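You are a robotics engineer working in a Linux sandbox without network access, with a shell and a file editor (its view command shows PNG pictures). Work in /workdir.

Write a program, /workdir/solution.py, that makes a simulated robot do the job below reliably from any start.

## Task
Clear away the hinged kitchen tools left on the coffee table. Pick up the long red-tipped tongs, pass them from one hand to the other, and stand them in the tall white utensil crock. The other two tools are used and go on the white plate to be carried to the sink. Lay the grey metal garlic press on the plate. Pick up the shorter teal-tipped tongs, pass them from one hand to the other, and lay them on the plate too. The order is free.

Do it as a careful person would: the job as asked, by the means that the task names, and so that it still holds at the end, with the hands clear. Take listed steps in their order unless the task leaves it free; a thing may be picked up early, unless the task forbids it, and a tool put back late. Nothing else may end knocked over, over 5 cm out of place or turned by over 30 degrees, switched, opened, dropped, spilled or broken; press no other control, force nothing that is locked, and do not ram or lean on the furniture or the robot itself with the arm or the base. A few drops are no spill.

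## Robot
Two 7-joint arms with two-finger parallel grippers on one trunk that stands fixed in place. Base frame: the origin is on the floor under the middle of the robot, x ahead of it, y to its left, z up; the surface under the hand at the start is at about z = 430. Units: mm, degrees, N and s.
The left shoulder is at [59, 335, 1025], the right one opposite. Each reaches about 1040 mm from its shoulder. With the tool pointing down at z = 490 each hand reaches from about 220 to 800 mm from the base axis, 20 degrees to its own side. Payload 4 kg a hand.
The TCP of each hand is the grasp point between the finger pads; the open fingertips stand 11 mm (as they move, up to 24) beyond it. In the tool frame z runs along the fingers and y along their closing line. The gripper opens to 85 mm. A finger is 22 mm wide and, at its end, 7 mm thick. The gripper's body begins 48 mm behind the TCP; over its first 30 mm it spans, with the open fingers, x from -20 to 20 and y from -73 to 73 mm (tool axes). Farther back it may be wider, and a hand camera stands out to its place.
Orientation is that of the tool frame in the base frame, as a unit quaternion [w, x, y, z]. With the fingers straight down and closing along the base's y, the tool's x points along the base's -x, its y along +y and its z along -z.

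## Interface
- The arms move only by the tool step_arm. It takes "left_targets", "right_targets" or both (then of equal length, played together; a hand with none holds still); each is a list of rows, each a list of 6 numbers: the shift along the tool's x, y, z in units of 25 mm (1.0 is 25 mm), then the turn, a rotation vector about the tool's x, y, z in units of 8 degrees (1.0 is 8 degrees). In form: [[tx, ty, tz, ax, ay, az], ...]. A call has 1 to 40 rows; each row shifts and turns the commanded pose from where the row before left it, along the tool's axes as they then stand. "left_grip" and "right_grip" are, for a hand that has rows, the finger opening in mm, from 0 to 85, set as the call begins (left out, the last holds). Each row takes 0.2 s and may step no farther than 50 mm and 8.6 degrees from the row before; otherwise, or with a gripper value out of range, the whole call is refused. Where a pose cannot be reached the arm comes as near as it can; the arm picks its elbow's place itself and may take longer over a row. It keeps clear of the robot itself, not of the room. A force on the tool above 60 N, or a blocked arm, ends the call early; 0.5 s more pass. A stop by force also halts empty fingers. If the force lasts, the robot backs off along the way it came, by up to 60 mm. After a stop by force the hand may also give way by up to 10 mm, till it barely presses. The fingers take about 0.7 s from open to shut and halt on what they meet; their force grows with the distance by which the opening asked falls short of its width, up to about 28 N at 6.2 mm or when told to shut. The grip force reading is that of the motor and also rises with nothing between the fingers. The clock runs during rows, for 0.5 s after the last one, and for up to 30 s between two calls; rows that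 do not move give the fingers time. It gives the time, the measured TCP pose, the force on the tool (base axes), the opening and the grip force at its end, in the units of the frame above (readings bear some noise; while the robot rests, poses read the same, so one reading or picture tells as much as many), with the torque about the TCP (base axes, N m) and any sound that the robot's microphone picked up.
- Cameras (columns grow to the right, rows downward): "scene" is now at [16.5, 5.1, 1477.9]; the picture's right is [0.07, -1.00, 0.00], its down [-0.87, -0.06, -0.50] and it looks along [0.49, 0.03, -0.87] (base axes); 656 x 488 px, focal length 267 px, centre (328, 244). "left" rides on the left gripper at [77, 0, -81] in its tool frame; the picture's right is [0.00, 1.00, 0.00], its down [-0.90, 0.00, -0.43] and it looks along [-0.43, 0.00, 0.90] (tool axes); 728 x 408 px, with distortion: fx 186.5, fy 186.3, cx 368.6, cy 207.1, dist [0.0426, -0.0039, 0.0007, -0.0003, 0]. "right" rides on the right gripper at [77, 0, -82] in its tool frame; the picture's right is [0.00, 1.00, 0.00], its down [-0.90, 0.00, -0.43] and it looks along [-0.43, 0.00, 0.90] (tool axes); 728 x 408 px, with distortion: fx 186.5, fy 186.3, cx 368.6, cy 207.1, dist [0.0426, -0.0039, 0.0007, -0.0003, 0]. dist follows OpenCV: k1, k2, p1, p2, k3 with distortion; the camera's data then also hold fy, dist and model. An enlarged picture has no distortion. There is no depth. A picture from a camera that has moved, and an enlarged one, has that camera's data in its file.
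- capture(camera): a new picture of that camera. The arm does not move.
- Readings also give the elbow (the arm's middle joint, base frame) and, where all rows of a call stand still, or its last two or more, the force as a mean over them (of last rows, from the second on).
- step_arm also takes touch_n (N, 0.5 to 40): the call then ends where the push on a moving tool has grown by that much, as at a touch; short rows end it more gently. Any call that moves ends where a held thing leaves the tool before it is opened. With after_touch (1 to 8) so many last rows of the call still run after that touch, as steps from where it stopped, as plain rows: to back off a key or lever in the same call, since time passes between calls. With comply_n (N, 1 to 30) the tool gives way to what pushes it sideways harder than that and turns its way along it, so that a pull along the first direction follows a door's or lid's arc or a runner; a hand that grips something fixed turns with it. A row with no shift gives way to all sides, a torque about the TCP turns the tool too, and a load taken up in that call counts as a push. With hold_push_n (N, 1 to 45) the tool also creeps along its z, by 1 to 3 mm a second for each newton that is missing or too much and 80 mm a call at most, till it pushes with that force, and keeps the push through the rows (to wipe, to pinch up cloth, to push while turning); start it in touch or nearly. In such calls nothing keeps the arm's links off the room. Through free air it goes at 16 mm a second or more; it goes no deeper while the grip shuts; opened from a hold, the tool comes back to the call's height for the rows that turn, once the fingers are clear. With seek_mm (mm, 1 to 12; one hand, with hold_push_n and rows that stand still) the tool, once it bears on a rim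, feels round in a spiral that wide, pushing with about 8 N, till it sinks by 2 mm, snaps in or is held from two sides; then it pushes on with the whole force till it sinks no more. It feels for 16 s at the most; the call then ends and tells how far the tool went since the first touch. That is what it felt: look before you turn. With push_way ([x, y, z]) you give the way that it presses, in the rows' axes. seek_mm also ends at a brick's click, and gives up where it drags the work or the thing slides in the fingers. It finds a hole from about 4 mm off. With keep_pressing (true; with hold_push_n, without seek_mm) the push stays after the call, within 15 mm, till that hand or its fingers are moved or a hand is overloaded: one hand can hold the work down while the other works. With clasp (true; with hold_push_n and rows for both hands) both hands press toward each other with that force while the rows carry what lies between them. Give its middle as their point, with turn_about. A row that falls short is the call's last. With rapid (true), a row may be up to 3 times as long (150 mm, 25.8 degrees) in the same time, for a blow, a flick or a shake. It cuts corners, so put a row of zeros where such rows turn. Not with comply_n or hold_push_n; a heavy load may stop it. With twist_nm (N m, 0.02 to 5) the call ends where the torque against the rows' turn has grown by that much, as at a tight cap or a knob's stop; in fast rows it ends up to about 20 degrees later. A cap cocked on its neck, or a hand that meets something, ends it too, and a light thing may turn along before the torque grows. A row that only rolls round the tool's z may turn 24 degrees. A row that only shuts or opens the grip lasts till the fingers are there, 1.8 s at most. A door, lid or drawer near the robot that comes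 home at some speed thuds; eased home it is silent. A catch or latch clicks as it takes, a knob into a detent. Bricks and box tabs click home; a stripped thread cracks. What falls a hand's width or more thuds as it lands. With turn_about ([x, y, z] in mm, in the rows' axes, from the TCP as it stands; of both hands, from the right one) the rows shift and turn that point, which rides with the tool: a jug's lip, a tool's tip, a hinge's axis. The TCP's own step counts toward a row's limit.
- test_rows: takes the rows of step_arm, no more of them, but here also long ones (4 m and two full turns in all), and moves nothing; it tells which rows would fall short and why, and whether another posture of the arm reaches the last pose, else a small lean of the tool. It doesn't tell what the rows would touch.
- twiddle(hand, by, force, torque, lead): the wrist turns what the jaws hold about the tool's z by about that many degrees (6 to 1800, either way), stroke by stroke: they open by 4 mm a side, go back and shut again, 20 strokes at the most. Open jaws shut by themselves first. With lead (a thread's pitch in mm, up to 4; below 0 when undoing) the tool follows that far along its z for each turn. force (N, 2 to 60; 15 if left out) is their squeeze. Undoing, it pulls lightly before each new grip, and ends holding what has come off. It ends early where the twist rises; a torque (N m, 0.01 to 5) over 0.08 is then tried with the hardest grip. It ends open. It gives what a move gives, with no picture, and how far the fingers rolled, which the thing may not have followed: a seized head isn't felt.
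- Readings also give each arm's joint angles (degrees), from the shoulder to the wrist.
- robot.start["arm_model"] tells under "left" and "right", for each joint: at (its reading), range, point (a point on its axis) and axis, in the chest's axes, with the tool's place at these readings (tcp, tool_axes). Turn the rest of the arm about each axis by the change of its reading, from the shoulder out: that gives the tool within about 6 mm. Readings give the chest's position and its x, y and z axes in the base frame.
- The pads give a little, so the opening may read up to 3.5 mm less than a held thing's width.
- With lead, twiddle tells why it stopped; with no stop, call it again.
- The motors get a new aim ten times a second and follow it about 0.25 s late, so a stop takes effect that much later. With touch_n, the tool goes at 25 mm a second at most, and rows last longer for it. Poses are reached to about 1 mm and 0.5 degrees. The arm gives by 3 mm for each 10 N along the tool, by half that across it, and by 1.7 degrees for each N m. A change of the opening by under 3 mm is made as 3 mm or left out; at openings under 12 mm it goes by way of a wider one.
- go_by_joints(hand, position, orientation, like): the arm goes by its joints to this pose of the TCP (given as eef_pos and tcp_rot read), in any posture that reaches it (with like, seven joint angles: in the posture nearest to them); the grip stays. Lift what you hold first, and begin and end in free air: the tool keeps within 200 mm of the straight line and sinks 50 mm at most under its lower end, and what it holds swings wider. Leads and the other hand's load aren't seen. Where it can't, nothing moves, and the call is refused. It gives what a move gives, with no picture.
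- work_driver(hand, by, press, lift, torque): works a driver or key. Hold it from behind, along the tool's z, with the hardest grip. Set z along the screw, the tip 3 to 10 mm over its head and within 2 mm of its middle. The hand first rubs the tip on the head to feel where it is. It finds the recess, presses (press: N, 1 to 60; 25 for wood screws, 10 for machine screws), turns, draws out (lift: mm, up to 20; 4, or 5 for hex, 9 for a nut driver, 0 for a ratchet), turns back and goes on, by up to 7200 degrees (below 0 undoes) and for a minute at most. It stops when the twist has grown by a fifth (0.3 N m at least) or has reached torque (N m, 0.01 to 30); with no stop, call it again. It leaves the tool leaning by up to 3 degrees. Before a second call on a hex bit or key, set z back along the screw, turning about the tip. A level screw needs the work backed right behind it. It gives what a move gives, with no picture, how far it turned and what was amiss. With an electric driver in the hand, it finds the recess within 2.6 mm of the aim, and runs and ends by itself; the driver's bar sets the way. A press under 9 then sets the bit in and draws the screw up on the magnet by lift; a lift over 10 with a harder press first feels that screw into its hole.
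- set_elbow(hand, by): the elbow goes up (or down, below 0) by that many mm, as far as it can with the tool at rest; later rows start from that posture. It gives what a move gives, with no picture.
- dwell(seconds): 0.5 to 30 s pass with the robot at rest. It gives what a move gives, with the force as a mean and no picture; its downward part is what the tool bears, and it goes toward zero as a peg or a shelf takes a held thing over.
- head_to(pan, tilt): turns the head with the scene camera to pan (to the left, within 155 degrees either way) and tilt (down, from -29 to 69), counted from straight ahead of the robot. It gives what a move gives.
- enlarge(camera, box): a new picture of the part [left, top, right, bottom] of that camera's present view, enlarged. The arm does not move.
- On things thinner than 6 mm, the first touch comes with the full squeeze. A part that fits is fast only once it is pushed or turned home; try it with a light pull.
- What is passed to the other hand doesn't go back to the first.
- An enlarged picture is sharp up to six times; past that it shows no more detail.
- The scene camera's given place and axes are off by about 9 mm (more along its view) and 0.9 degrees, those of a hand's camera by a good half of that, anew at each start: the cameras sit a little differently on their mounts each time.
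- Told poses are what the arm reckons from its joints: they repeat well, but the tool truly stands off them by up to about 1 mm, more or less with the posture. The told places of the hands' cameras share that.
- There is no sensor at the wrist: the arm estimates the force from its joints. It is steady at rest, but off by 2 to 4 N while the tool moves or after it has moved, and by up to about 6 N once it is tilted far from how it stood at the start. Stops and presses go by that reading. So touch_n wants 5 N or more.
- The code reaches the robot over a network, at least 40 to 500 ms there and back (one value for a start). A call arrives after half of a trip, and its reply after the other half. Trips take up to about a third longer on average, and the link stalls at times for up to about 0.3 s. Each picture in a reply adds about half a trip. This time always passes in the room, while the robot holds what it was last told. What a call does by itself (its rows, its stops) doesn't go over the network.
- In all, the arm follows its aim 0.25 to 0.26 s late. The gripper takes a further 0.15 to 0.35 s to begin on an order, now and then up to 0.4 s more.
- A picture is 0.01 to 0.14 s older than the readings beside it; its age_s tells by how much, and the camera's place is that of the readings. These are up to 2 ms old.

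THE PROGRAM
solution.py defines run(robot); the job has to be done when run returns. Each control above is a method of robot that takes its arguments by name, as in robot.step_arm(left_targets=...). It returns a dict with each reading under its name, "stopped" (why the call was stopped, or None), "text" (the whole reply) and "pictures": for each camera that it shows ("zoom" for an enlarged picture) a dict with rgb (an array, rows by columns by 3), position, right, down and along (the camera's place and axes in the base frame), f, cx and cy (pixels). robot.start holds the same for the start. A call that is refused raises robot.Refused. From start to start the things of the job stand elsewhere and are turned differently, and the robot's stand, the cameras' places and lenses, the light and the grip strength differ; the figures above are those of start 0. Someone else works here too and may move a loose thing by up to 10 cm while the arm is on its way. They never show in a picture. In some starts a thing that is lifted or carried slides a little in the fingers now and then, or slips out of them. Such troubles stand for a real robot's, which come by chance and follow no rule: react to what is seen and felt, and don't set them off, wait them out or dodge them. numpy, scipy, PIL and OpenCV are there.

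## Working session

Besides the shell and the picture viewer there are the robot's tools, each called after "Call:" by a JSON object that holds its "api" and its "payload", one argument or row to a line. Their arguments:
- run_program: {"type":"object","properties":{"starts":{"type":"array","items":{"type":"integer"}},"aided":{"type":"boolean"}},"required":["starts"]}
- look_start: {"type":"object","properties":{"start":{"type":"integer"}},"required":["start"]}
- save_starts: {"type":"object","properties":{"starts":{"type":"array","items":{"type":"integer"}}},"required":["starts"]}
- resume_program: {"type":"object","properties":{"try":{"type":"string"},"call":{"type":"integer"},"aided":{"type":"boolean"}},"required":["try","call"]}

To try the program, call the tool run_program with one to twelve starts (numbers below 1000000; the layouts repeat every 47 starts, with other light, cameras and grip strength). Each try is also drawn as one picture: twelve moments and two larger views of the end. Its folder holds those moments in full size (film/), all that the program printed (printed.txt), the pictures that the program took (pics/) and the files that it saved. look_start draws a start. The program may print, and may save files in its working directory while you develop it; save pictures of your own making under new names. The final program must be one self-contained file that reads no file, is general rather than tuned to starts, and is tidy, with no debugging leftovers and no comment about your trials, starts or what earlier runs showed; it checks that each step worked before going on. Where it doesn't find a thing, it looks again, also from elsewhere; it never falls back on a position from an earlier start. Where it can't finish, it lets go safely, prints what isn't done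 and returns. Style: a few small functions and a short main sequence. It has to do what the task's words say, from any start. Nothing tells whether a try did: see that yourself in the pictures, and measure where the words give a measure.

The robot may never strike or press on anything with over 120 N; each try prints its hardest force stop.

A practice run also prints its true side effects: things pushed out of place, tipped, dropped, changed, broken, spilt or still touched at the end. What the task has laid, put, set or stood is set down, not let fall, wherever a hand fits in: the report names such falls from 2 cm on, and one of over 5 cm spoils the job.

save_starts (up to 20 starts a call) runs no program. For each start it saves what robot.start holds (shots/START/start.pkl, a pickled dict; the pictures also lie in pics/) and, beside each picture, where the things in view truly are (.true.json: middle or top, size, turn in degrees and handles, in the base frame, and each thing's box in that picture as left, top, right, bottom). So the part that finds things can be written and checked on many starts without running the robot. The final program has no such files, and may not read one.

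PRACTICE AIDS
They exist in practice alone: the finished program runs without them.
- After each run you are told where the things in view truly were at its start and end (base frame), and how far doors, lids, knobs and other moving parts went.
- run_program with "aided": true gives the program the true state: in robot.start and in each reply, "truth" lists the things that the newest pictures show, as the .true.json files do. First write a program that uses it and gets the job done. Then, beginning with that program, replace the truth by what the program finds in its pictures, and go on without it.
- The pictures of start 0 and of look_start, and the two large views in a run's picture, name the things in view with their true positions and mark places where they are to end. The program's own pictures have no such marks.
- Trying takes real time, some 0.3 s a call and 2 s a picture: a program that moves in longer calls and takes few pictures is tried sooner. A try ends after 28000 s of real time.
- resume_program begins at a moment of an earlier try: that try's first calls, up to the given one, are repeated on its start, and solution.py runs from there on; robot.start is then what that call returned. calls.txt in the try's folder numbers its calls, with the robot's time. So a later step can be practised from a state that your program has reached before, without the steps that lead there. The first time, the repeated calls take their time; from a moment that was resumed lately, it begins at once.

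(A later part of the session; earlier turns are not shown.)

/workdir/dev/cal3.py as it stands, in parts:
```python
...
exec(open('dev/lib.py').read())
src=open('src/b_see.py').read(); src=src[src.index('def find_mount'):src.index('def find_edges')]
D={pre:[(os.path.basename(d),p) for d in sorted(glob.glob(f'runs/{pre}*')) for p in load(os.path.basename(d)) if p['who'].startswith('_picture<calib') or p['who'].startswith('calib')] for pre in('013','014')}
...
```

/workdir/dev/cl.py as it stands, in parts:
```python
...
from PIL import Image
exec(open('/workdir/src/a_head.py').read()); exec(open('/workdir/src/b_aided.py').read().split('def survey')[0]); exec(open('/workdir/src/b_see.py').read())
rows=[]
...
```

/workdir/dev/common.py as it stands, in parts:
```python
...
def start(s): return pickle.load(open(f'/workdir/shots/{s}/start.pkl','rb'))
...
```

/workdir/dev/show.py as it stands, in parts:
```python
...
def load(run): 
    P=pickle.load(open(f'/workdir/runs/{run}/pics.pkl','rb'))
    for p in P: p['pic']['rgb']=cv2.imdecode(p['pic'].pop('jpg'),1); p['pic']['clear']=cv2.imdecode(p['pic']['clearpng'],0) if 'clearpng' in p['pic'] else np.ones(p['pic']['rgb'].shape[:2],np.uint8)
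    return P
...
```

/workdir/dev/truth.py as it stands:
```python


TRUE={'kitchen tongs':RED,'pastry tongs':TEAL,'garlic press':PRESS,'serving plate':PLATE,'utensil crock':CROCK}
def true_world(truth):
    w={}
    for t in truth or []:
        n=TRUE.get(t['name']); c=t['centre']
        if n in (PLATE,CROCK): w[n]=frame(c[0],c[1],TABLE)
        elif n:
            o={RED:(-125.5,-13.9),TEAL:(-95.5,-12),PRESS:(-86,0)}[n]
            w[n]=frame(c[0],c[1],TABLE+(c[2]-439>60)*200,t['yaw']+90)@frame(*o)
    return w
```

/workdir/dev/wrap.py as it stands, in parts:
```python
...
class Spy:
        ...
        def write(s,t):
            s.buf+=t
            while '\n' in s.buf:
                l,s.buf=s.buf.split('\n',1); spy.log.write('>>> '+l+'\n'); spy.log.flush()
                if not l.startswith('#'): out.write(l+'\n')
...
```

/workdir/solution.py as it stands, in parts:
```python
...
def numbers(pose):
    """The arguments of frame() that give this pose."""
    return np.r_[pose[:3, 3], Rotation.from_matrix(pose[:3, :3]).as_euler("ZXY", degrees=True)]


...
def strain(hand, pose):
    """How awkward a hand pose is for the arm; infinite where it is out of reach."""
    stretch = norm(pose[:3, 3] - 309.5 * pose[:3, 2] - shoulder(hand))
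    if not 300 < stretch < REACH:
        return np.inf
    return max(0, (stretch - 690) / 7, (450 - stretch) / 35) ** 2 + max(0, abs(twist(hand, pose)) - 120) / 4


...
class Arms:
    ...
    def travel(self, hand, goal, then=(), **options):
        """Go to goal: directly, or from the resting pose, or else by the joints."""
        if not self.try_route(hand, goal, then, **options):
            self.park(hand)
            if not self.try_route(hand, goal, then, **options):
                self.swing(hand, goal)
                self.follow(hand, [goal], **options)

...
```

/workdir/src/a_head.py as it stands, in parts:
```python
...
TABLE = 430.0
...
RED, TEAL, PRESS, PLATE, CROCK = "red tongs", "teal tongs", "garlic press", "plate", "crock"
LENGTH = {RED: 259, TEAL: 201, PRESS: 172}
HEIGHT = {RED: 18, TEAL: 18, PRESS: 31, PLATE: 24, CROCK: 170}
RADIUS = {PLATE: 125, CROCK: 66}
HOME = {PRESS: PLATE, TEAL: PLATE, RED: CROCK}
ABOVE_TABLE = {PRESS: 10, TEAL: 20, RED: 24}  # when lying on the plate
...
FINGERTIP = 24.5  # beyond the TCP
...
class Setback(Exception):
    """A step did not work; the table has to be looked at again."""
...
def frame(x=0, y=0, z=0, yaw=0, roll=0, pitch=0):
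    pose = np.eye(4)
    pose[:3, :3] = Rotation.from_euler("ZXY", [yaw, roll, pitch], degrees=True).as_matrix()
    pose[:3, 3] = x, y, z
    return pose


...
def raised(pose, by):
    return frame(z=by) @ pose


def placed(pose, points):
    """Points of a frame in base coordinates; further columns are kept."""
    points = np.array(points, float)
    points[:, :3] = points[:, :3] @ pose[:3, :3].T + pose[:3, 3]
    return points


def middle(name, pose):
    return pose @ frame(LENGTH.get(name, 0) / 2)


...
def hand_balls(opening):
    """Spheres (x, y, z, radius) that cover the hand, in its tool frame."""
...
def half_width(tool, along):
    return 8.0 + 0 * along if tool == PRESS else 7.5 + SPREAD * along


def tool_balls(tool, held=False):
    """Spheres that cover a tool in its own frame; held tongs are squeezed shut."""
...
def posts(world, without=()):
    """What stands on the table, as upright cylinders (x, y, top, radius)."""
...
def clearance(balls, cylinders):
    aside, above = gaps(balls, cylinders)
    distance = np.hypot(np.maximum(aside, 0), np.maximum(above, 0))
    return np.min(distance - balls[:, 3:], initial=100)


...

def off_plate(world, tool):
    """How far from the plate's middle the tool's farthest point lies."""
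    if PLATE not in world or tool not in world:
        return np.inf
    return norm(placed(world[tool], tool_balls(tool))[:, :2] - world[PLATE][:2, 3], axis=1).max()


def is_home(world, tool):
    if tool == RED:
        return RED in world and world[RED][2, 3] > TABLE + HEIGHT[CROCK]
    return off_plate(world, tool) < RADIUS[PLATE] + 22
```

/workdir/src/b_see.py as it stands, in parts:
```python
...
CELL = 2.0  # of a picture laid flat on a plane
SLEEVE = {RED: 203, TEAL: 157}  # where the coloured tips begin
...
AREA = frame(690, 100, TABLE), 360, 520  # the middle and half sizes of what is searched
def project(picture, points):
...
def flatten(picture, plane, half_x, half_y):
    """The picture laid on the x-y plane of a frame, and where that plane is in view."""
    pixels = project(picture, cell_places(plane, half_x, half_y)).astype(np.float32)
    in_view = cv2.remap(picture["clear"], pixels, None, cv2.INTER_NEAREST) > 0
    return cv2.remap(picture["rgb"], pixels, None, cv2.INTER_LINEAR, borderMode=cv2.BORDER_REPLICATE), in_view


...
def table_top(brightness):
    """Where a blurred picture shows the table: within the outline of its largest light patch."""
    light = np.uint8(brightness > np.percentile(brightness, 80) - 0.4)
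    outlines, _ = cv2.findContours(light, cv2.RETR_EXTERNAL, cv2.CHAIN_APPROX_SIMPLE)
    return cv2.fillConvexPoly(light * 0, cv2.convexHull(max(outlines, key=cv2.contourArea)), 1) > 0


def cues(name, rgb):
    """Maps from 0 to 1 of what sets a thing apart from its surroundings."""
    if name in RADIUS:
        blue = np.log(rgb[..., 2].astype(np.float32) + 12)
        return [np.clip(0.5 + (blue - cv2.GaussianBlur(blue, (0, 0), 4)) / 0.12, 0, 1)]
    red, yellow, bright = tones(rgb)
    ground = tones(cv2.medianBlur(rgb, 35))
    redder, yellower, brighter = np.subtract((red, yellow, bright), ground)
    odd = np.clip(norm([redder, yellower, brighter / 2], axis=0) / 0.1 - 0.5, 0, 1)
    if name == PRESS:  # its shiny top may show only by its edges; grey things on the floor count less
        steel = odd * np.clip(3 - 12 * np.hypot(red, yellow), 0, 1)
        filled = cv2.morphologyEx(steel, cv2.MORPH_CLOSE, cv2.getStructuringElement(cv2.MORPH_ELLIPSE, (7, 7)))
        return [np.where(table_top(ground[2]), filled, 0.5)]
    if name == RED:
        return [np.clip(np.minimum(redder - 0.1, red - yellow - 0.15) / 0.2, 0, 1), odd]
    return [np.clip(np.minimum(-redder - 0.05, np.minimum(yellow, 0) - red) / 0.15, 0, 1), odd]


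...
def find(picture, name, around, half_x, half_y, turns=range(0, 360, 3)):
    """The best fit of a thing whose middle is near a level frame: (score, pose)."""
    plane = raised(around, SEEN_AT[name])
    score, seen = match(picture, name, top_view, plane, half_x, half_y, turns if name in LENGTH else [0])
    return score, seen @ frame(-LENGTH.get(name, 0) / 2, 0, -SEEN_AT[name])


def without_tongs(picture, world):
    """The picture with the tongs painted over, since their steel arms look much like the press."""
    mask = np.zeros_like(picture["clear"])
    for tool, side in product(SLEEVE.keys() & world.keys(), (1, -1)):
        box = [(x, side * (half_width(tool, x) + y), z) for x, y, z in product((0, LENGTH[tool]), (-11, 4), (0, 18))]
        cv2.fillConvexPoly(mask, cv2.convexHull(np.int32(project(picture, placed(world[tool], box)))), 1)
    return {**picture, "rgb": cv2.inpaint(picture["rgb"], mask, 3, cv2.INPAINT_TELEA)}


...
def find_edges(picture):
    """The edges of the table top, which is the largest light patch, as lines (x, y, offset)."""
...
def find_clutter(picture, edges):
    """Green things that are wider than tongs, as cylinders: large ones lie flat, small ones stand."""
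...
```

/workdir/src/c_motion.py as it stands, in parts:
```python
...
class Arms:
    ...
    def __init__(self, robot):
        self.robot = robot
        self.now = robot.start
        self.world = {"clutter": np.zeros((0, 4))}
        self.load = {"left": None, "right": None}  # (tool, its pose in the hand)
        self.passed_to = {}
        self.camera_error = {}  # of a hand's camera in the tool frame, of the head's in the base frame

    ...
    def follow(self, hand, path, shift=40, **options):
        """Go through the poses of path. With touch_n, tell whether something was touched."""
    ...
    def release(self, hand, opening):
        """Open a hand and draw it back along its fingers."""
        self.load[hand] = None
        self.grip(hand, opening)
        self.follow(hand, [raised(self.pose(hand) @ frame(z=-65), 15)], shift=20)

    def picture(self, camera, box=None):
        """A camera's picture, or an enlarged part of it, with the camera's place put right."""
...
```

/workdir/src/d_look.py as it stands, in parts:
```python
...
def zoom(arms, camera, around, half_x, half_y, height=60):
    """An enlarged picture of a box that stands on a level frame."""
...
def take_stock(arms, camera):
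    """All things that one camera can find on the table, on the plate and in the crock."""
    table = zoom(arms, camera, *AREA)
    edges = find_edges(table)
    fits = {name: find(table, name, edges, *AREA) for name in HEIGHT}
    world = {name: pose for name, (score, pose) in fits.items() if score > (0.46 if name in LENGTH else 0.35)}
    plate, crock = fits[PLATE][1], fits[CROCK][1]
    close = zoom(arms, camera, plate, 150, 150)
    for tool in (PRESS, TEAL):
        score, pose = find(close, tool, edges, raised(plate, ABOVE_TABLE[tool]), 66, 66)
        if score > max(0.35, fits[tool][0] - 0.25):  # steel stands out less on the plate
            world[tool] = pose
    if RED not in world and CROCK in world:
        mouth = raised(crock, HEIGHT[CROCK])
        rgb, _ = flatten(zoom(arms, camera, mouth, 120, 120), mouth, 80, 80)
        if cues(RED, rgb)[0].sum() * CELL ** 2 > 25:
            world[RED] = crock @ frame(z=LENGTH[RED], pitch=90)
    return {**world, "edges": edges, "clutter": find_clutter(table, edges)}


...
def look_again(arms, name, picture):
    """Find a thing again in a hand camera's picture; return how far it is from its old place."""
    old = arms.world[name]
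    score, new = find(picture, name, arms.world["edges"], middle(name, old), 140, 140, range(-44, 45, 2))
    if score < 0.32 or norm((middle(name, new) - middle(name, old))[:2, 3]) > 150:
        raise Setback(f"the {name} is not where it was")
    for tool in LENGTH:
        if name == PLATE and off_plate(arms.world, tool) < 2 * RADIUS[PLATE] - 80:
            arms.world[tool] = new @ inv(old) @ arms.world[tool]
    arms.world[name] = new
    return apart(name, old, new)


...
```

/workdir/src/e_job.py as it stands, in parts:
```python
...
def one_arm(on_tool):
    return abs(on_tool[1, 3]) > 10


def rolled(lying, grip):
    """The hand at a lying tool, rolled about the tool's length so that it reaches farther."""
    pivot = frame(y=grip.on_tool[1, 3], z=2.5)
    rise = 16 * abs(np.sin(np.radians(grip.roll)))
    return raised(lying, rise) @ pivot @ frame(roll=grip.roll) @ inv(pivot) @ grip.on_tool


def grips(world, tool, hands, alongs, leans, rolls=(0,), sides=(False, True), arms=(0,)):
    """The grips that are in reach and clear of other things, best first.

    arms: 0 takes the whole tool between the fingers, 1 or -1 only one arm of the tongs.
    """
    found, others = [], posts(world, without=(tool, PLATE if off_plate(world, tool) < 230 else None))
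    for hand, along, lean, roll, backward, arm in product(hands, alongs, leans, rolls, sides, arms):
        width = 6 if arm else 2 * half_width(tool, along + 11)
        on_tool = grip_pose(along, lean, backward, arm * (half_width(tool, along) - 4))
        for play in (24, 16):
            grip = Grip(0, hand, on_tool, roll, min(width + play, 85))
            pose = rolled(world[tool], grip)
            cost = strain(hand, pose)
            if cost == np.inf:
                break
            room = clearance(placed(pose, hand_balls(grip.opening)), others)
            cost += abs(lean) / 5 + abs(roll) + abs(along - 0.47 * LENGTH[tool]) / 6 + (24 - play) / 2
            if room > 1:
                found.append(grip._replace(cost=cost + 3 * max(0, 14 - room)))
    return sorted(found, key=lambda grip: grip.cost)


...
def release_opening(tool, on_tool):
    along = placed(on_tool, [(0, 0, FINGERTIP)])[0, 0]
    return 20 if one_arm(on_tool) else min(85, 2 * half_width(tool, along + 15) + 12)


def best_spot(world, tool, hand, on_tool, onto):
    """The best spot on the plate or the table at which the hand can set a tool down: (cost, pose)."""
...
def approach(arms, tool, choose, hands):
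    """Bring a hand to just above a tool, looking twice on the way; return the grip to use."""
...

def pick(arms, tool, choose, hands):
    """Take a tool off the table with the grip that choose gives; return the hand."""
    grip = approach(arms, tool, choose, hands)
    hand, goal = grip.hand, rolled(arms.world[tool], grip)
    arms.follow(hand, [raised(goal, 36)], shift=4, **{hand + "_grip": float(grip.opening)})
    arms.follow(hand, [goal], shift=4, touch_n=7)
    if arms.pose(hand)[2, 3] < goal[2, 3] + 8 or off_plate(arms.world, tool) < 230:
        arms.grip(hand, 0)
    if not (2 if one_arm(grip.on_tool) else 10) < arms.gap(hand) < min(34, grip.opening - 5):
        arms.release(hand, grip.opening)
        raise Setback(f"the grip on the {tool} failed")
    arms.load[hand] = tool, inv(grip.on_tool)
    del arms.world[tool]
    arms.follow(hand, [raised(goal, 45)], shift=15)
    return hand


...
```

View /workdir/dev/m.png

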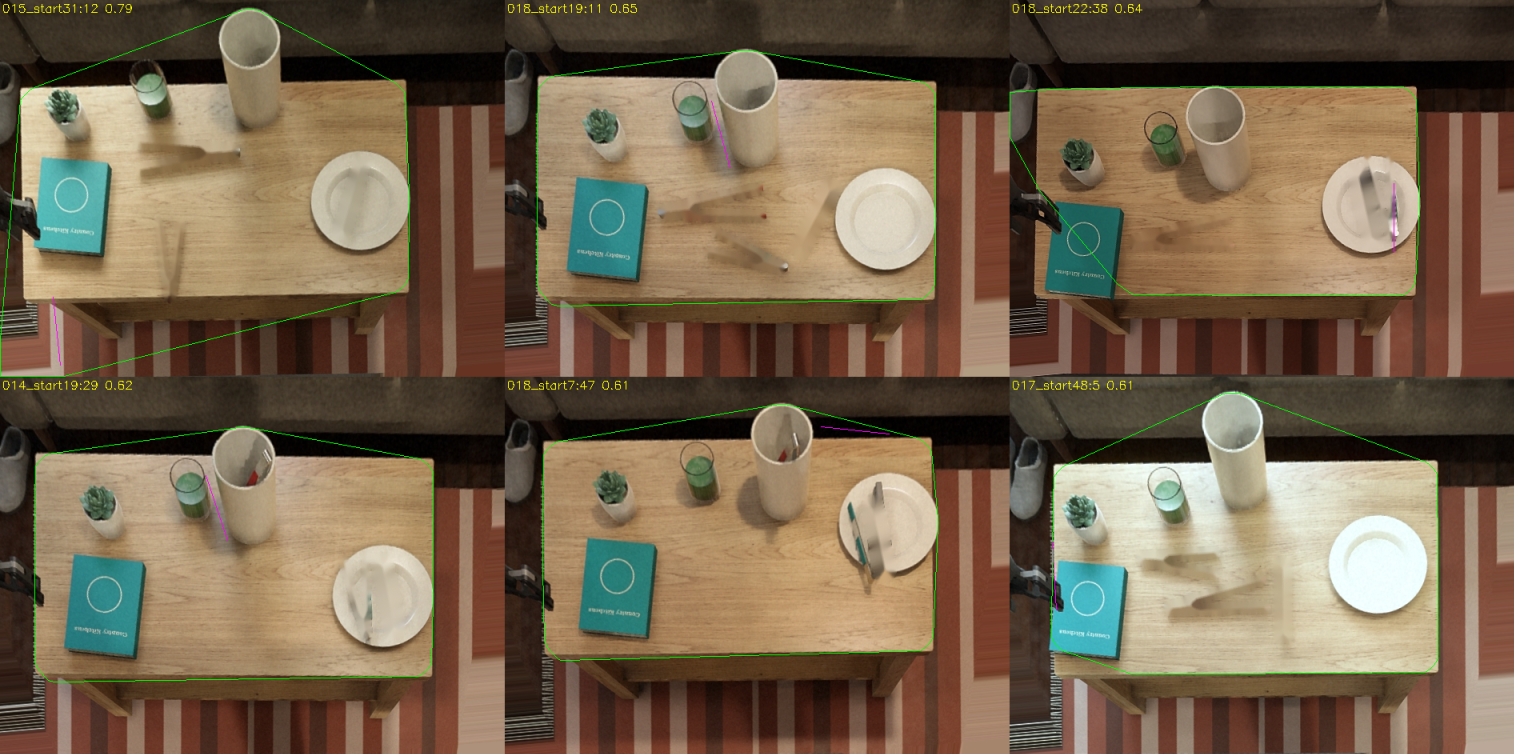

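```bash
cd /workdir && python3 - <<'E'
def sub(p,*pairs):
    s=open(p).read()
    for a,b in pairs:
        assert s.count(a)==1,(p,a,s.count(a))
        s=s.replace(a,b)
    open(p,'w').write(s)

sub('src/b_see.py',('''    light = np.uint8(brightness > np.percentile(brightness, 80) - 0.4)
    outlines, _ = cv2.findContours(light, cv2.RETR_EXTERNAL, cv2.CHAIN_APPROX_SIMPLE)
    return cv2.fillConvexPoly(light * 0, cv2.convexHull(max(outlines, key=cv2.contourArea)), 1) > 0
''','''    light = np.uint8(brightness > np.percentile(brightness, 80) - 0.4)
    light = cv2.morphologyEx(light, cv2.MORPH_OPEN, np.ones((31, 31)))
    outlines, _ = cv2.findContours(light, cv2.RETR_EXTERNAL, cv2.CHAIN_APPROX_SIMPLE)
    largest = max(outlines, key=cv2.contourArea, default=np.zeros((1, 2), np.int32))
    return cv2.fillConvexPoly(light * 0, cv2.convexHull(largest), 1) > 0
'''),
("its shiny top may show only by its edges; grey things on the floor count less","its shiny top may show only by its edges; grey things on the floor do not count"))

sub('src/a_head.py',('''def off_plate(world, tool):
    """How far from the plate's middle the tool's farthest point lies."""
    if PLATE not in world or tool not in world:
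        return np.inf
    return norm(placed(world[tool], tool_balls(tool))[:, :2] - world[PLATE][:2, 3], axis=1).max()
''','''def beyond_plate(world, points):
    """How far points are outside the plate's rim, seen from above; negative inside."""
    if PLATE not in world:
        return np.inf
    return norm(points[..., :2] - world[PLATE][:2, 3], axis=-1) - RADIUS[PLATE]


def overhang(world, tool):
    """How far outside the plate's rim a tool's farthest point lies."""
    return np.max(beyond_plate(world, placed(world[tool], tool_balls(tool)))) if tool in world else np.inf
'''),
("    return off_plate(world, tool) < RADIUS[PLATE] + 22","    return overhang(world, tool) < 22"))

sub('src/c_motion.py',("        self.passed_to = {}\n","        self.lifted = set()\n        self.passed_to = {}\n"))

sub('src/d_look.py',('''    table = zoom(arms, camera, *AREA)
    edges = find_edges(table)
    fits = {name: find(table, name, edges, *AREA) for name in HEIGHT}
    world = {name: pose for name, (score, pose) in fits.items() if score > (0.46 if name in LENGTH else 0.35)}
    plate, crock = fits[PLATE][1], fits[CROCK][1]
    close = zoom(arms, camera, plate, 150, 150)
    for tool in (PRESS, TEAL):
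        score, pose = find(close, tool, edges, raised(plate, ABOVE_TABLE[tool]), 66, 66)
        if score > max(0.35, fits[tool][0] - 0.25):  # steel stands out less on the plate
            world[tool] = pose
    if RED not in world and CROCK in world:
        mouth = raised(crock, HEIGHT[CROCK])
        rgb, _ = flatten(zoom(arms, camera, mouth, 120, 120), mouth, 80, 80)
        if cues(RED, rgb)[0].sum() * CELL ** 2 > 25:
            world[RED] = crock @ frame(z=LENGTH[RED], pitch=90)
    return {**world, "edges": edges, "clutter": find_clutter(table, edges)}
''','''    table, world = zoom(arms, camera, *AREA), {}
    for name in (PLATE, CROCK, RED, TEAL, PRESS):
        score, pose = find(without_tongs(table, world), name, *AREA)
        if score > (0.46 if name in LENGTH else 0.35):
            world[name] = pose
        if HOME.get(name) == PLATE and PLATE in world and name in arms.lifted:
            close = without_tongs(zoom(arms, camera, world[PLATE], 150, 150), world)
            close_score, pose = find(close, name, raised(world[PLATE], ABOVE_TABLE[name]), 66, 66)
            if close_score > max(0.35, score - 0.1):
                world[name] = pose
    if RED not in world and CROCK in world:
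        mouth = raised(world[CROCK], HEIGHT[CROCK])
        rgb, _ = flatten(zoom(arms, camera, mouth, 120, 120), mouth, 80, 80)
        if cues(RED, rgb)[0].sum() * CELL ** 2 > 25:
            world[RED] = world[CROCK] @ frame(z=LENGTH[RED], pitch=90)
    edges = find_edges(table)
    return {**world, "edges": edges, "clutter": find_clutter(table, edges)}
'''),
('''find(picture, name, arms.world["edges"], middle(name, old), 140''','''find(picture, name, middle(name, old), 140'''),
("off_plate(arms.world, tool) < 2 * RADIUS[PLATE] - 80","overhang(arms.world, tool) < 45"))
E
sed -n 20,50p src/d_look.py
```

```text
    pixels = project(whole, placed(around, list(product((-half_x, half_x), (-half_y, half_y), (0, height)))))
    size = np.array(whole["rgb"].shape[1::-1])
    first = np.clip(pixels.min(axis=0), 0, size - 40)
    return arms.picture(camera, [int(edge) for edge in (*first, *np.clip(pixels.max(axis=0), first + 40, size))])


def take_stock(arms, camera):
    """All things that one camera can find on the table, on the plate and in the crock."""
    table, world = zoom(arms, camera, *AREA), {}
    for name in (PLATE, CROCK, RED, TEAL, PRESS):
        score, pose = find(without_tongs(table, world), name, *AREA)
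        if score > (0.46 if name in LENGTH else 0.35):
            world[name] = pose
        if HOME.get(name) == PLATE and PLATE in world and name in arms.lifted:
            close = without_tongs(zoom(arms, camera, world[PLATE], 150, 150), world)
            close_score, pose = find(close, name, raised(world[PLATE], ABOVE_TABLE[name]), 66, 66)
            if close_score > max(0.35, score - 0.1):
                world[name] = pose
    if RED not in world and CROCK in world:
        mouth = raised(world[CROCK], HEIGHT[CROCK])
        rgb, _ = flatten(zoom(arms, camera, mouth, 120, 120), mouth, 80, 80)
        if cues(RED, rgb)[0].sum() * CELL ** 2 > 25:
            world[RED] = world[CROCK] @ frame(z=LENGTH[RED], pitch=90)
    edges = find_edges(table)
    return {**world, "edges": edges, "clutter": find_clutter(table, edges)}


def survey(arms):
    """Look at the table with the head camera, and with the hands' cameras for what it misses."""
    for hand in SIDE:
        if hand not in arms.camera_error:
```

```bash
cd /workdir && cat > dev/sub.py <<'E'
def sub(p,*pairs):
    s=open(p).read()
    for a,b in pairs:
        assert s.count(a)==1,(p,a,s.count(a))
        s=s.replace(a,b)
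    open(p,'w').write(s)
E
python3 - <<'E'
exec(open('dev/sub.py').read())
sub('src/b_see.py',('''def without_tongs(picture, world):
    """The picture with the tongs painted over, since their steel arms look much like the press."""
    mask = np.zeros_like(picture["clear"])
    for tool, side in product(SLEEVE.keys() & world.keys(), (1, -1)):
        box = [(x, side * (half_width(tool, x) + y), z) for x, y, z in product((0, LENGTH[tool]), (-11, 4), (0, 18))]
        cv2.fillConvexPoly(mask, cv2.convexHull(np.int32(project(picture, placed(world[tool], box)))), 1)
''','''def painted_over(picture, tongs):
    """The picture without these tongs (name: pose), whose steel arms look much like the press."""
    mask = np.zeros_like(picture["clear"])
    for tool, side in product(tongs, (1, -1)):
        box = [(x, side * (half_width(tool, x) + y), z) for x, y, z in product((0, LENGTH[tool]), (-11, 4), (0, 18))]
        cv2.fillConvexPoly(mask, cv2.convexHull(np.int32(project(picture, placed(tongs[tool], box)))), 1)
'''))
sub('src/d_look.py',('''        score, pose = find(without_tongs(table, world), name, *AREA)
''','''        tongs = {tool: world[tool] for tool in (RED, TEAL) if tool in world and name == PRESS}
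        score, pose = find(painted_over(table, tongs), name, *AREA)
'''),
('''        if HOME.get(name) == PLATE and PLATE in world and name in arms.lifted:
            close = without_tongs(zoom(arms, camera, world[PLATE], 150, 150), world)
''','''        if name in arms.lifted and HOME[name] == PLATE and PLATE in world:
            close = painted_over(zoom(arms, camera, world[PLATE], 150, 150), tongs)
'''))
sub('src/e_job.py',('''    arms: 0 takes the whole tool between the fingers, 1 or -1 only one arm of the tongs.
    """
    found, others = [], posts(world, without=(tool, PLATE if off_plate(world, tool) < 230 else None))
''','''    arms: 0 takes the whole tool between the fingers, 1 or -1 only one arm of the tongs.
    The plate is in the way only of a grip beside it; the press can then still be drawn off it.
    """
    found, others, with_plate = [], posts(world, without=(tool, PLATE)), posts(world, without=(tool,))
'''),
('''            room = clearance(placed(pose, hand_balls(grip.opening)), others)
            cost += abs(lean) / 5 + abs(roll) + abs(along - 0.47 * LENGTH[tool]) / 6 + (24 - play) / 2
            if room > 1:
''','''            balls = placed(pose, hand_balls(grip.opening))
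            room = clearance(balls, others if over_plate(world, pose) else with_plate)
            cost += abs(lean) / 5 + abs(roll) + abs(along - 0.47 * LENGTH[tool]) / 6 + (24 - play) / 2
            if room > 1 or tool == PRESS and clearance(balls, others) > 1:
'''),
('''def rolled(lying, grip):''','''def fingertips(hand_pose):
    return placed(hand_pose, [(0, 0, FINGERTIP)])[0]


def over_plate(world, hand_pose):
    return beyond_plate(world, fingertips(hand_pose)) < -5


def rolled(lying, grip):'''),
('''    along = placed(on_tool, [(0, 0, FINGERTIP)])[0, 0]
    return 20 if one_arm(on_tool) else min(85, 2 * half_width(tool, along + 15) + 12)''',
'''    return 20 if one_arm(on_tool) else min(85, 2 * half_width(tool, fingertips(on_tool)[0] + 15) + 12)'''),
('''def pick(arms, tool, choose, hands):
    """Take a tool off the table with the grip that choose gives; return the hand."""
    grip = approach(arms, tool, choose, hands)
    hand, goal = grip.hand, rolled(arms.world[tool], grip)
    arms.follow(hand, [raised(goal, 36)], shift=4, **{hand + "_grip": float(grip.opening)})
    arms.follow(hand, [goal], shift=4, touch_n=7)
    if arms.pose(hand)[2, 3] < goal[2, 3] + 8 or off_plate(arms.world, tool) < 230:
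        arms.grip(hand, 0)
    if not''','''def draw_off_plate(arms, hand):
    """Slide the press away from the plate by its top, to make room for the fingers."""
    away = fingertips(arms.pose(hand))[:2] - arms.world[PLATE][:2, 3]
    arms.grip(hand, 0)
    arms.follow(hand, [frame(*45 * away / norm(away)) @ arms.pose(hand)], shift=5, touch_n=10)
    arms.release(hand, 40)


def pick(arms, tool, choose, hands):
    """Take a tool off the table or the plate with the grip that choose gives; return the hand."""
    grip = approach(arms, tool, choose, hands)
    hand, goal = grip.hand, rolled(arms.world[tool], grip)
    lowest = raised(goal, TABLE - arms.world[tool][2, 3])
    arms.follow(hand, [raised(goal, 36)], shift=4, **{hand + "_grip": float(grip.opening)})
    if arms.follow(hand, [lowest], shift=4, touch_n=7):
        arms.follow(hand, [raised(arms.pose(hand), 3)])
    if arms.pose(hand)[2, 3] < lowest[2, 3] + 11 or over_plate(arms.world, goal):
        arms.grip(hand, 0)
    elif tool == PRESS and beyond_plate(arms.world, fingertips(goal)) < 40:
        draw_off_plate(arms, hand)
        raise Setback("the garlic press lay against the plate")
    if not'''),
('''    del arms.world[tool]
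    arms.follow(hand, [raised(goal, 45)], shift=15)''','''    arms.lifted.add(tool)
    del arms.world[tool]
    arms.follow(hand, [raised(arms.pose(hand), 45)], shift=15)'''))
E
grep -n "off_plate(" src/* dev/hooks.py dev/wrap.py dev/truth.py; grep -h "follow<pick" -A2 runs/01[4-8]*/log.txt | grep STOP | cut -c1-200 | head -20; grep -c "follow<pick.*STOP" runs/01[4-8]*/log.txt | awk -F: '{s+=$2} END {print s}'
```

```text
src/e_job.py:182:def draw_off_plate(arms, hand):
src/e_job.py:201:        draw_off_plate(arms, hand)
 97 step_ar follow<pick<clear_away                       t192 l n3 [762,298,505,89,-8,0] F[-4,0,-1] g0.0/33 q[9,92,22,40,-30,44,-80] STOP stopped in row 3 (left hand): the held thing left the tool; th
 30 step_ar follow<pick<clear_away                       t58 r n3 [490,78,505,-36,0,-15] F[0,-0,1] g0.0/29 q[71,90,43,66,-48,39,-64] STOP stopped in row 3 (right hand): the held thing left the tool; t
 29 step_ar follow<pick<clear_away                       t62 r n3 [498,-74,504,86,0,-30] F[1,1,-1] g0.0/32 q[-7,88,-30,93,32,-0,60] STOP stopped in row 3 (right hand): the held thing left the tool; th
 98 step_ar follow<try_route<travel<pass_over            t188 l n38 [608,132,517,-29,-0,0] F[-1,0,-2] g0.0/17 q[17,81,-6,67,9,33,4] STOP stopped in row 22 (left hand): the held thing left the tool; th
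127 step_ar follow<try_route<travel<pass_over            t234 l n4 [590,98,527,90,-0,0] F[1,0,1] g8.0/2 q[27,79,7,69,-13,32,-104] STOP stopped in row 4 (left hand): the held thing left the tool; the c
 47 step_ar follow<pick<clear_away                       t87 r n10 [661,-153,472,-13,0,0] F[1,0,2] g40.5/0 q[24,92,22,49,-32,44,-13] STOP stopped in row 10 (right hand): the force on the tool changed 
110 step_ar follow<pick<clear_away                       t203 r n9 [632,-129,463,29,-0,0] F[1,0,1] g59.6/0 q[17,90,-5,54,9,36,5] STOP stopped in row 9 (right hand): the force on the tool changed by as
178 step_ar follow<pick<clear_away                       t292 r n9 [671,-202,488,-4,0,-15] F[-1,2,2] g30.4/0 q[10,84,-8,72,52,15,-63] STOP stopped in row 9 (right hand): the force on the tool changed 
242 step_ar follow<pick<clear_away                       t370 r n10 [674,-195,489,-5,-0,-15] F[-1,0,1] g30.4/0 q[10,84,-8,71,50,16,-62] STOP stopped in row 9 (right hand): the force on the tool change
 48 step_ar follow<pick<clear_away                       t81 r n10 [660,-92,466,24,-0,-0] F[-0,1,3] g40.5/2 q[27,94,16,41,-22,47,12] STOP stopped in row 10 (right hand): the force on the tool changed 
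 65 step_ar follow<pick<clear_away                       t107 r n10 [663,-95,467,25,0,-0] F[0,1,2] g40.5/0 q[26,94,15,40,-21,47,13] STOP stopped in row 10 (right hand): the force on the tool changed b
112 step_ar follow<pick<clear_away                       t163 r n10 [641,-110,467,9,-0,0] F[-1,2,2] g65.5/0 q[28,92,20,50,-30,42,3] STOP stopped in row 10 (right hand): the force on the tool changed b
 47 step_ar follow<pick<clear_away                       t78 r n10 [763,-224,476,-4,-0,-30] F[1,-1,1] g40.4/0 q[17,90,10,64,-40,-2,17] STOP stopped in row 10 (right hand): the force on the tool change
132 step_ar follow<pick<clear_away                       t214 r n10 [676,-160,496,3,0,-15] F[1,1,0] g50.4/0 q[22,83,9,70,-19,13,-0] STOP stopped in row 8 (right hand): the force on the tool changed by
212 step_ar follow<pick<clear_away                       t342 r n10 [675,-163,488,1,0,-15] F[0,-1,-1] g50.9/0 q[9,86,-15,69,59,20,-63] STOP stopped in row 10 (right hand): the force on the tool change
13
```

```bash
cd /workdir && sed -i 's/raised(arms.pose(hand), 3)\])/raised(arms.pose(hand), 2)])/; s/lowest\[2, 3\] + 11 or/lowest[2, 3] + 10 or/' src/e_job.py && cat > dev/drop.py <<'E'


_lay=lay; DROPS=Counter(); PLAN={PRESS:3,TEAL:2}
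def lay(arms,hand,onto=None):
    tool,in_hand=arms.load[hand]
    if onto and DROPS[tool]<PLAN[tool]:
        DROPS[tool]+=1
        rng=np.random.default_rng(int(abs(arms.robot.start['left_eef_pos'][0]*10))+sum(DROPS.values()))
        on_tool=inv(in_hand); spot=best_spot(arms.world,tool,hand,on_tool,onto)[1]
        c=arms.world[PLATE][:2,3]; d=np.array([620,120])-c; a=np.arctan2(d[1],d[0])+rng.uniform(-.3,.3)
        r=rng.choice([85,110,125,135,142,150]) if tool==PRESS else rng.choice([70,100,125,150,165])
        for k in range(20):
            T=frame(*(c+r*np.array([np.cos(a),np.sin(a)])),TABLE+50,numbers(spot)[3]+rng.uniform(-35,35))@frame(-LENGTH[tool]/2)
            if strain(hand,T@on_tool)<50: break
        print('# DROP',tool,r)
        arms.travel(hand,T@on_tool); arms.release(hand,60)
        raise Setback('test drop')
    return _lay(arms,hand,onto)
E
cat src/[a-e]_*.py dev/truth.py dev/hooks.py dev/drop.py dev/wrap.py > solution.py; python3 -m py_compile solution.py && echo ok; sed -n 180,215p src/e_job.py
```

```text
ok


def draw_off_plate(arms, hand):
    """Slide the press away from the plate by its top, to make room for the fingers."""
    away = fingertips(arms.pose(hand))[:2] - arms.world[PLATE][:2, 3]
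    arms.grip(hand, 0)
    arms.follow(hand, [frame(*45 * away / norm(away)) @ arms.pose(hand)], shift=5, touch_n=10)
    arms.release(hand, 40)


def pick(arms, tool, choose, hands):
    """Take a tool off the table or the plate with the grip that choose gives; return the hand."""
    grip = approach(arms, tool, choose, hands)
    hand, goal = grip.hand, rolled(arms.world[tool], grip)
    lowest = raised(goal, TABLE - arms.world[tool][2, 3])
    arms.follow(hand, [raised(goal, 36)], shift=4, **{hand + "_grip": float(grip.opening)})
    if arms.follow(hand, [lowest], shift=4, touch_n=7):
        arms.follow(hand, [raised(arms.pose(hand), 2)])
    if arms.pose(hand)[2, 3] < lowest[2, 3] + 10 or over_plate(arms.world, goal):
        arms.grip(hand, 0)
    elif tool == PRESS and beyond_plate(arms.world, fingertips(goal)) < 40:
        draw_off_plate(arms, hand)
        raise Setback("the garlic press lay against the plate")
    if not (2 if one_arm(grip.on_tool) else 10) < arms.gap(hand) < min(34, grip.opening - 5):
        arms.release(hand, grip.opening)
        raise Setback(f"the grip on the {tool} failed")
    arms.load[hand] = tool, inv(grip.on_tool)
    arms.lifted.add(tool)
    del arms.world[tool]
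    arms.follow(hand, [raised(arms.pose(hand), 45)], shift=15)
    return hand


def lay(arms, hand, onto=None):
    """Set the held tool down on the plate, or else on the table."""
    tool, in_hand = arms.load[hand]
```

Call:
{"api": "run_program", "payload": {
  "starts": [342,318,306,2,7,19,13,3],
  "aided": true
}}

```text
start 342: the program ran to its end; ended at 527 s after 317 calls; force stops 0; side effects: none; picture: runs/022_start342/film.png
truly, at the start (base frame, mm): kitchen tongs middle [565.0, 292.0, 439.0], turned 81.0 degrees; utensil crock middle [770.0, 143.0, 515.0], turned 109.0 degrees; garlic press middle [611.0, 2.0, 442.0], turned 90.0 degrees; serving plate middle [702.0, -218.0, 442.0], turned -128.0 degrees; pastry tongs middle [504.0, 138.0, 439.0], turned 85.0 degrees; pastry tongs arm middle [505.0, 166.0, 438.0], turned to -0.0 degrees (shut 0.0, open 14.0); garlic press lever middle [629.0, 2.0, 457.0], turned to -0.0 degrees (shut 0.0, open 150.0); kitchen tongs arm middle [569.0, 328.0, 439.0], turned to -0.0 degrees (shut 0.0, open 14.0)
truly, at the end (base frame, mm): kitchen tongs middle [751.0, 122.0, 558.0], turned 115.0 degrees; utensil crock middle [770.0, 143.0, 515.0], turned 109.0 degrees; garlic press middle [699.0, -191.0, 456.0], turned -90.0 degrees; serving plate middle [704.0, -223.0, 442.0], turned -127.0 degrees; pastry tongs middle [656.0, -192.0, 473.0], turned -107.0 degrees; book Country Kitchens middle [590.0, 502.0, 442.0], turned 84.0 degrees; pastry tongs arm middle [650.0, -220.0, 470.0], turned to -0.0 degrees (shut 0.0, open 14.0); succulent middle [800.0, 492.0, 482.0], turned 0.0 degrees
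truly, parts that move: pastry tongs arm turns from 0 (shut) to 14 (open) degrees: -0 at the start, -0 to 13.5 on the way, -0 at the end; garlic press lever turns from 0 (shut) to 150 (open) degrees: -0 at the start, -0 to 4.9 on the way, 0.2 at the end; kitchen tongs arm turns from 0 (shut) to 14 (open) degrees: -0 at the start, -0 to 13.5 on the way, -0 at the end
test drop
test drop
test drop
test drop
the garlic press lay against the plate
test drop
All three tools are cleared away.

start 318: the program ran to its end; ended at 303 s after 169 calls; force stops 0; side effects: pastry tongs tipped; serving plate was pushed out of place; picture: runs/022_start318/film.png
truly, at the start (base frame, mm): kitchen tongs middle [667.0, 191.0, 439.0], turned -164.0 degrees; utensil crock middle [866.0, 93.0, 515.0], turned -11.0 degrees; garlic press middle [542.0, -11.0, 442.0], turned -106.0 degrees; serving plate middle [704.0, -203.0, 442.0], turned -92.0 degrees; pastry tongs middle [483.0, 222.0, 439.0], turned -19.0 degrees; garlic press lever middle [525.0, -6.0, 457.0], turned to -0.0 degrees (shut 0.0, open 150.0)
truly, at the end (base frame, mm): kitchen tongs middle [854.0, 65.0, 557.0], turned 126.0 degrees; utensil crock middle [866.0, 93.0, 515.0], turned -11.0 degrees; garlic press middle [761.0, -170.0, 458.0], turned -52.0 degrees; serving plate middle [804.0, -208.0, 442.0], turned -92.0 degrees; pastry tongs middle [772.0, -158.0, 476.0], turned 98.0 degrees; book Country Kitchens middle [590.0, 465.0, 442.0], turned 84.0 degrees; succulent middle [800.0, 455.0, 482.0], turned 0.0 degrees
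truly, parts that move: garlic press lever turns from 0 (shut) to 150 (open) degrees: -0 at the start, -0 to 2.8 on the way, 2.4 at the end; pastry tongs arm turns from 0 (shut) to 14 (open) degrees: -0 at the start, -0 to 13.5 on the way, -0 at the end; kitchen tongs arm turns from 0 (shut) to 14 (open) degrees: -0 at the start, -0 to 13.5 on the way, -0 at the end
test drop
test drop
test drop
test drop
All three tools are cleared away.

start 306: the program ran to its end; ended at 577 s after 322 calls; force stops 0; side effects: pastry tongs tipped; picture: runs/022_start306/film.png
truly, at the start (base frame, mm): kitchen tongs middle [629.0, 201.0, 439.0], turned -169.0 degrees; utensil crock middle [896.0, -30.0, 515.0], turned 92.0 degrees; garlic press middle [486.0, 25.0, 442.0], turned -127.0 degrees; serving plate middle [601.0, -225.0, 442.0], turned 82.0 degrees; pastry tongs middle [469.0, 230.0, 439.0], turned -14.0 degrees
truly, at the end (base frame, mm): kitchen tongs middle [876.0, -51.0, 557.0], turned 110.0 degrees; utensil crock middle [896.0, -30.0, 515.0], turned 92.0 degrees; garlic press middle [591.0, 56.0, 444.0], turned -90.0 degrees; serving plate middle [599.0, -224.0, 442.0], turned 80.0 degrees; pastry tongs middle [627.0, -227.0, 454.0], turned 116.0 degrees; book Country Kitchens middle [551.0, 510.0, 442.0], turned 84.0 degrees; succulent middle [761.0, 500.0, 482.0], turned 0.0 degrees; pastry tongs arm middle [617.0, -201.0, 453.0], turned to -0.0 degrees (shut 0.0, open 14.0)
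truly, parts that move: pastry tongs arm turns from 0 (shut) to 14 (open) degrees: -0 at the start, -0 to 13.5 on the way, -0 at the end; kitchen tongs arm turns from 0 (shut) to 14 (open) degrees: -0 at the start, -0 to 13.5 on the way, -0 at the end; garlic press lever turns from 0 (shut) to 150 (open) degrees: -0 at the start, -0 to 2.4 on the way, 0.1 at the end
test drop
test drop
test drop
test drop
Not done: garlic press

start 2: the program ran to its end; ended at 357 s after 218 calls; force stops 0; side effects: pastry tongs tipped; picture: runs/022_start2/film.png
truly, at the start (base frame, mm): kitchen tongs middle [632.0, 237.0, 439.0], turned -151.0 degrees; utensil crock middle [859.0, 90.0, 515.0], turned 118.0 degrees; garlic press middle [518.0, 60.0, 442.0], turned 94.0 degrees; serving plate middle [693.0, -191.0, 442.0], turned 17.0 degrees; pastry tongs middle [489.0, 248.0, 439.0], turned 177.0 degrees
truly, at the end (base frame, mm): kitchen tongs middle [849.0, 62.0, 557.0], turned 130.0 degrees; utensil crock middle [859.0, 90.0, 515.0], turned 118.0 degrees; garlic press middle [682.0, -147.0, 458.0], turned 95.0 degrees; serving plate middle [693.0, -191.0, 442.0], turned 16.0 degrees; pastry tongs middle [661.0, -224.0, 459.0], turned 90.0 degrees; book Country Kitchens middle [607.0, 510.0, 442.0], turned 84.0 degrees; succulent middle [817.0, 500.0, 482.0], turned 0.0 degrees
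truly, parts that move: pastry tongs arm turns from 0 (shut) to 14 (open) degrees: -0 at the start, -0 to 13.5 on the way, -0 at the end; kitchen tongs arm turns from 0 (shut) to 14 (open) degrees: -0 at the start, -0 to 13.5 on the way, -0 at the end; garlic press lever turns from 0 (shut) to 150 (open) degrees: -0 at the start, -0 to 17 on the way, 11.7 at the end
test drop
test drop
test drop
test drop
test drop
All three tools are cleared away.

start 7: the program ran to its end; ended at 564 s after 368 calls; force stops 0; side effects: pastry tongs tipped; picture: runs/022_start7/film.png
truly, at the start (base frame, mm): kitchen tongs middle [705.0, 168.0, 439.0], turned 0.0 degrees; utensil crock middle [878.0, 30.0, 515.0], turned 34.0 degrees; garlic press middle [556.0, -202.0, 442.0], turned 52.0 degrees; serving plate middle [791.0, -234.0, 442.0], turned -98.0 degrees; pastry tongs middle [630.0, 224.0, 439.0], turned -5.0 degrees; garlic press lever middle [570.0, -213.0, 457.0], turned to -0.0 degrees (shut 0.0, open 150.0)
truly, at the end (base frame, mm): kitchen tongs middle [858.0, 8.0, 557.0], turned 112.0 degrees; utensil crock middle [878.0, 30.0, 515.0], turned 34.0 degrees; garlic press middle [780.0, -210.0, 466.0], turned 97.0 degrees; serving plate middle [787.0, -238.0, 442.0], turned -106.0 degrees; pastry tongs middle [790.0, -265.0, 479.0], turned -15.0 degrees; book Country Kitchens middle [640.0, 453.0, 442.0], turned 84.0 degrees
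truly, parts that move: garlic press lever turns from 0 (shut) to 150 (open) degrees: -0 at the start, -0 to 0.1 on the way, -0 at the end; kitchen tongs arm turns from 0 (shut) to 14 (open) degrees: -0 at the start, -0 to 13.5 on the way, -0 at the end; pastry tongs arm turns from 0 (shut) to 14 (open) degrees: -0 at the start, -0 to 13.5 on the way, -0 at the end
test drop
test drop
test drop
test drop
the grip on the teal tongs failed
the grip on the garlic press failed
test drop
All three tools are cleared away.

start 19: the program ran to its end; ended at 348 s after 216 calls; force stops 0; side effects: none; picture: runs/022_start19/film.png
truly, at the start (base frame, mm): kitchen tongs middle [664.0, 214.0, 439.0], turned -173.0 degrees; utensil crock middle [817.0, 109.0, 515.0], turned 1.0 degrees; garlic press middle [685.0, -30.0, 442.0], turned 78.0 degrees; serving plate middle [621.0, -219.0, 442.0], turned 7.0 degrees; pastry tongs middle [523.0, 124.0, 439.0], turned -18.0 degrees; garlic press lever middle [703.0, -34.0, 457.0], turned to -0.0 degrees (shut 0.0, open 150.0)
truly, at the end (base frame, mm): kitchen tongs middle [807.0, 81.0, 557.0], turned 131.0 degrees; utensil crock middle [817.0, 109.0, 515.0], turned 1.0 degrees; garlic press middle [620.0, -153.0, 465.0], turned 131.0 degrees; serving plate middle [620.0, -217.0, 442.0], turned 7.0 degrees; pastry tongs middle [622.0, -235.0, 459.0], turned -77.0 degrees; book Country Kitchens middle [590.0, 468.0, 442.0], turned 84.0 degrees; pastry tongs arm middle [630.0, -262.0, 460.0], turned to -0.0 degrees (shut 0.0, open 14.0); succulent middle [800.0, 458.0, 482.0], turned 0.0 degrees
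truly, parts that move: garlic press lever turns from 0 (shut) to 150 (open) degrees: -0 at the start, -0 to 14.4 on the way, -0 at the end; pastry tongs arm turns from 0 (shut) to 14 (open) degrees: -0 at the start, -0 to 13.5 on the way, -0 at the end; kitchen tongs arm turns from 0 (shut) to 14 (open) degrees: -0 at the start, -0 to 13.5 on the way, -0 at the end
test drop
test drop
test drop
test drop
test drop
All three tools are cleared away.

start 13: the program ran to its end; ended at 614 s after 349 calls; force stops 0; side effects: none; picture: runs/022_start13/film.png
truly, at the start (base frame, mm): kitchen tongs middle [565.0, 292.0, 439.0], turned 81.0 degrees; utensil crock middle [770.0, 143.0, 515.0], turned 109.0 degrees; garlic press middle [611.0, 2.0, 442.0], turned 90.0 degrees; serving plate middle [702.0, -218.0, 442.0], turned -128.0 degrees; pastry tongs middle [504.0, 138.0, 439.0], turned 85.0 degrees; garlic press lever middle [629.0, 2.0, 457.0], turned to -0.0 degrees (shut 0.0, open 150.0)
truly, at the end (base frame, mm): kitchen tongs middle [761.0, 115.0, 557.0], turned 134.0 degrees; utensil crock middle [770.0, 143.0, 515.0], turned 109.0 degrees; garlic press middle [694.0, -188.0, 456.0], turned 109.0 degrees; serving plate middle [701.0, -220.0, 442.0], turned -130.0 degrees; pastry tongs middle [702.0, -236.0, 459.0], turned -80.0 degrees; book Country Kitchens middle [590.0, 502.0, 442.0], turned 84.0 degrees; succulent middle [800.0, 492.0, 482.0], turned 0.0 degrees; pastry tongs arm middle [709.0, -264.0, 460.0], turned to -0.0 degrees (shut 0.0, open 14.0)
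truly, parts that move: garlic press lever turns from 0 (shut) to 150 (open) degrees: -0 at the start, -0 to -0 on the way, -0 at the end; kitchen tongs arm turns from 0 (shut) to 14 (open) degrees: -0 at the start, -0 to 13.5 on the way, -0 at the end; pastry tongs arm turns from 0 (shut) to 14 (open) degrees: -0 at the start, -0 to 13.5 on the way, -0 at the end
test drop
test drop
test drop
test drop
test drop
the garlic press lay against the plate
the grip on the garlic press failed
All three tools are cleared away.

start 3: the program ran to its end; ended at 487 s after 250 calls; force stops 0; side effects: none; picture: runs/022_start3/film.png
truly, at the start (base frame, mm): kitchen tongs middle [619.0, 281.0, 439.0], turned 174.0 degrees; utensil crock middle [859.0, 209.0, 515.0], turned -172.0 degrees; garlic press middle [611.0, 62.0, 442.0], turned 90.0 degrees; serving plate middle [713.0, -258.0, 442.0], turned -88.0 degrees; pastry tongs middle [479.0, 278.0, 439.0], turned -25.0 degrees
truly, at the end (base frame, mm): kitchen tongs middle [842.0, 185.0, 557.0], turned 118.0 degrees; utensil crock middle [859.0, 209.0, 515.0], turned -172.0 degrees; garlic press middle [720.0, -214.0, 456.0], turned -151.0 degrees; serving plate middle [711.0, -258.0, 442.0], turned -91.0 degrees; pastry tongs middle [709.0, -275.0, 459.0], turned -83.0 degrees; book Country Kitchens middle [590.0, 562.0, 442.0], turned 84.0 degrees; pastry tongs arm middle [715.0, -302.0, 460.0], turned to -0.0 degrees (shut 0.0, open 14.0); succulent middle [800.0, 552.0, 482.0], turned 0.0 degrees
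truly, parts that move: pastry tongs arm turns from 0 (shut) to 14 (open) degrees: -0 at the start, -0 to 13.5 on the way, -0 at the end; kitchen tongs arm turns from 0 (shut) to 14 (open) degrees: -0 at the start, -0 to 13.5 on the way, -0 at the end; garlic press lever turns from 0 (shut) to 150 (open) degrees: -0 at the start, -0 to -0 on the way, 0 at the end
test drop
test drop
test drop
test drop
All three tools are cleared away.
```

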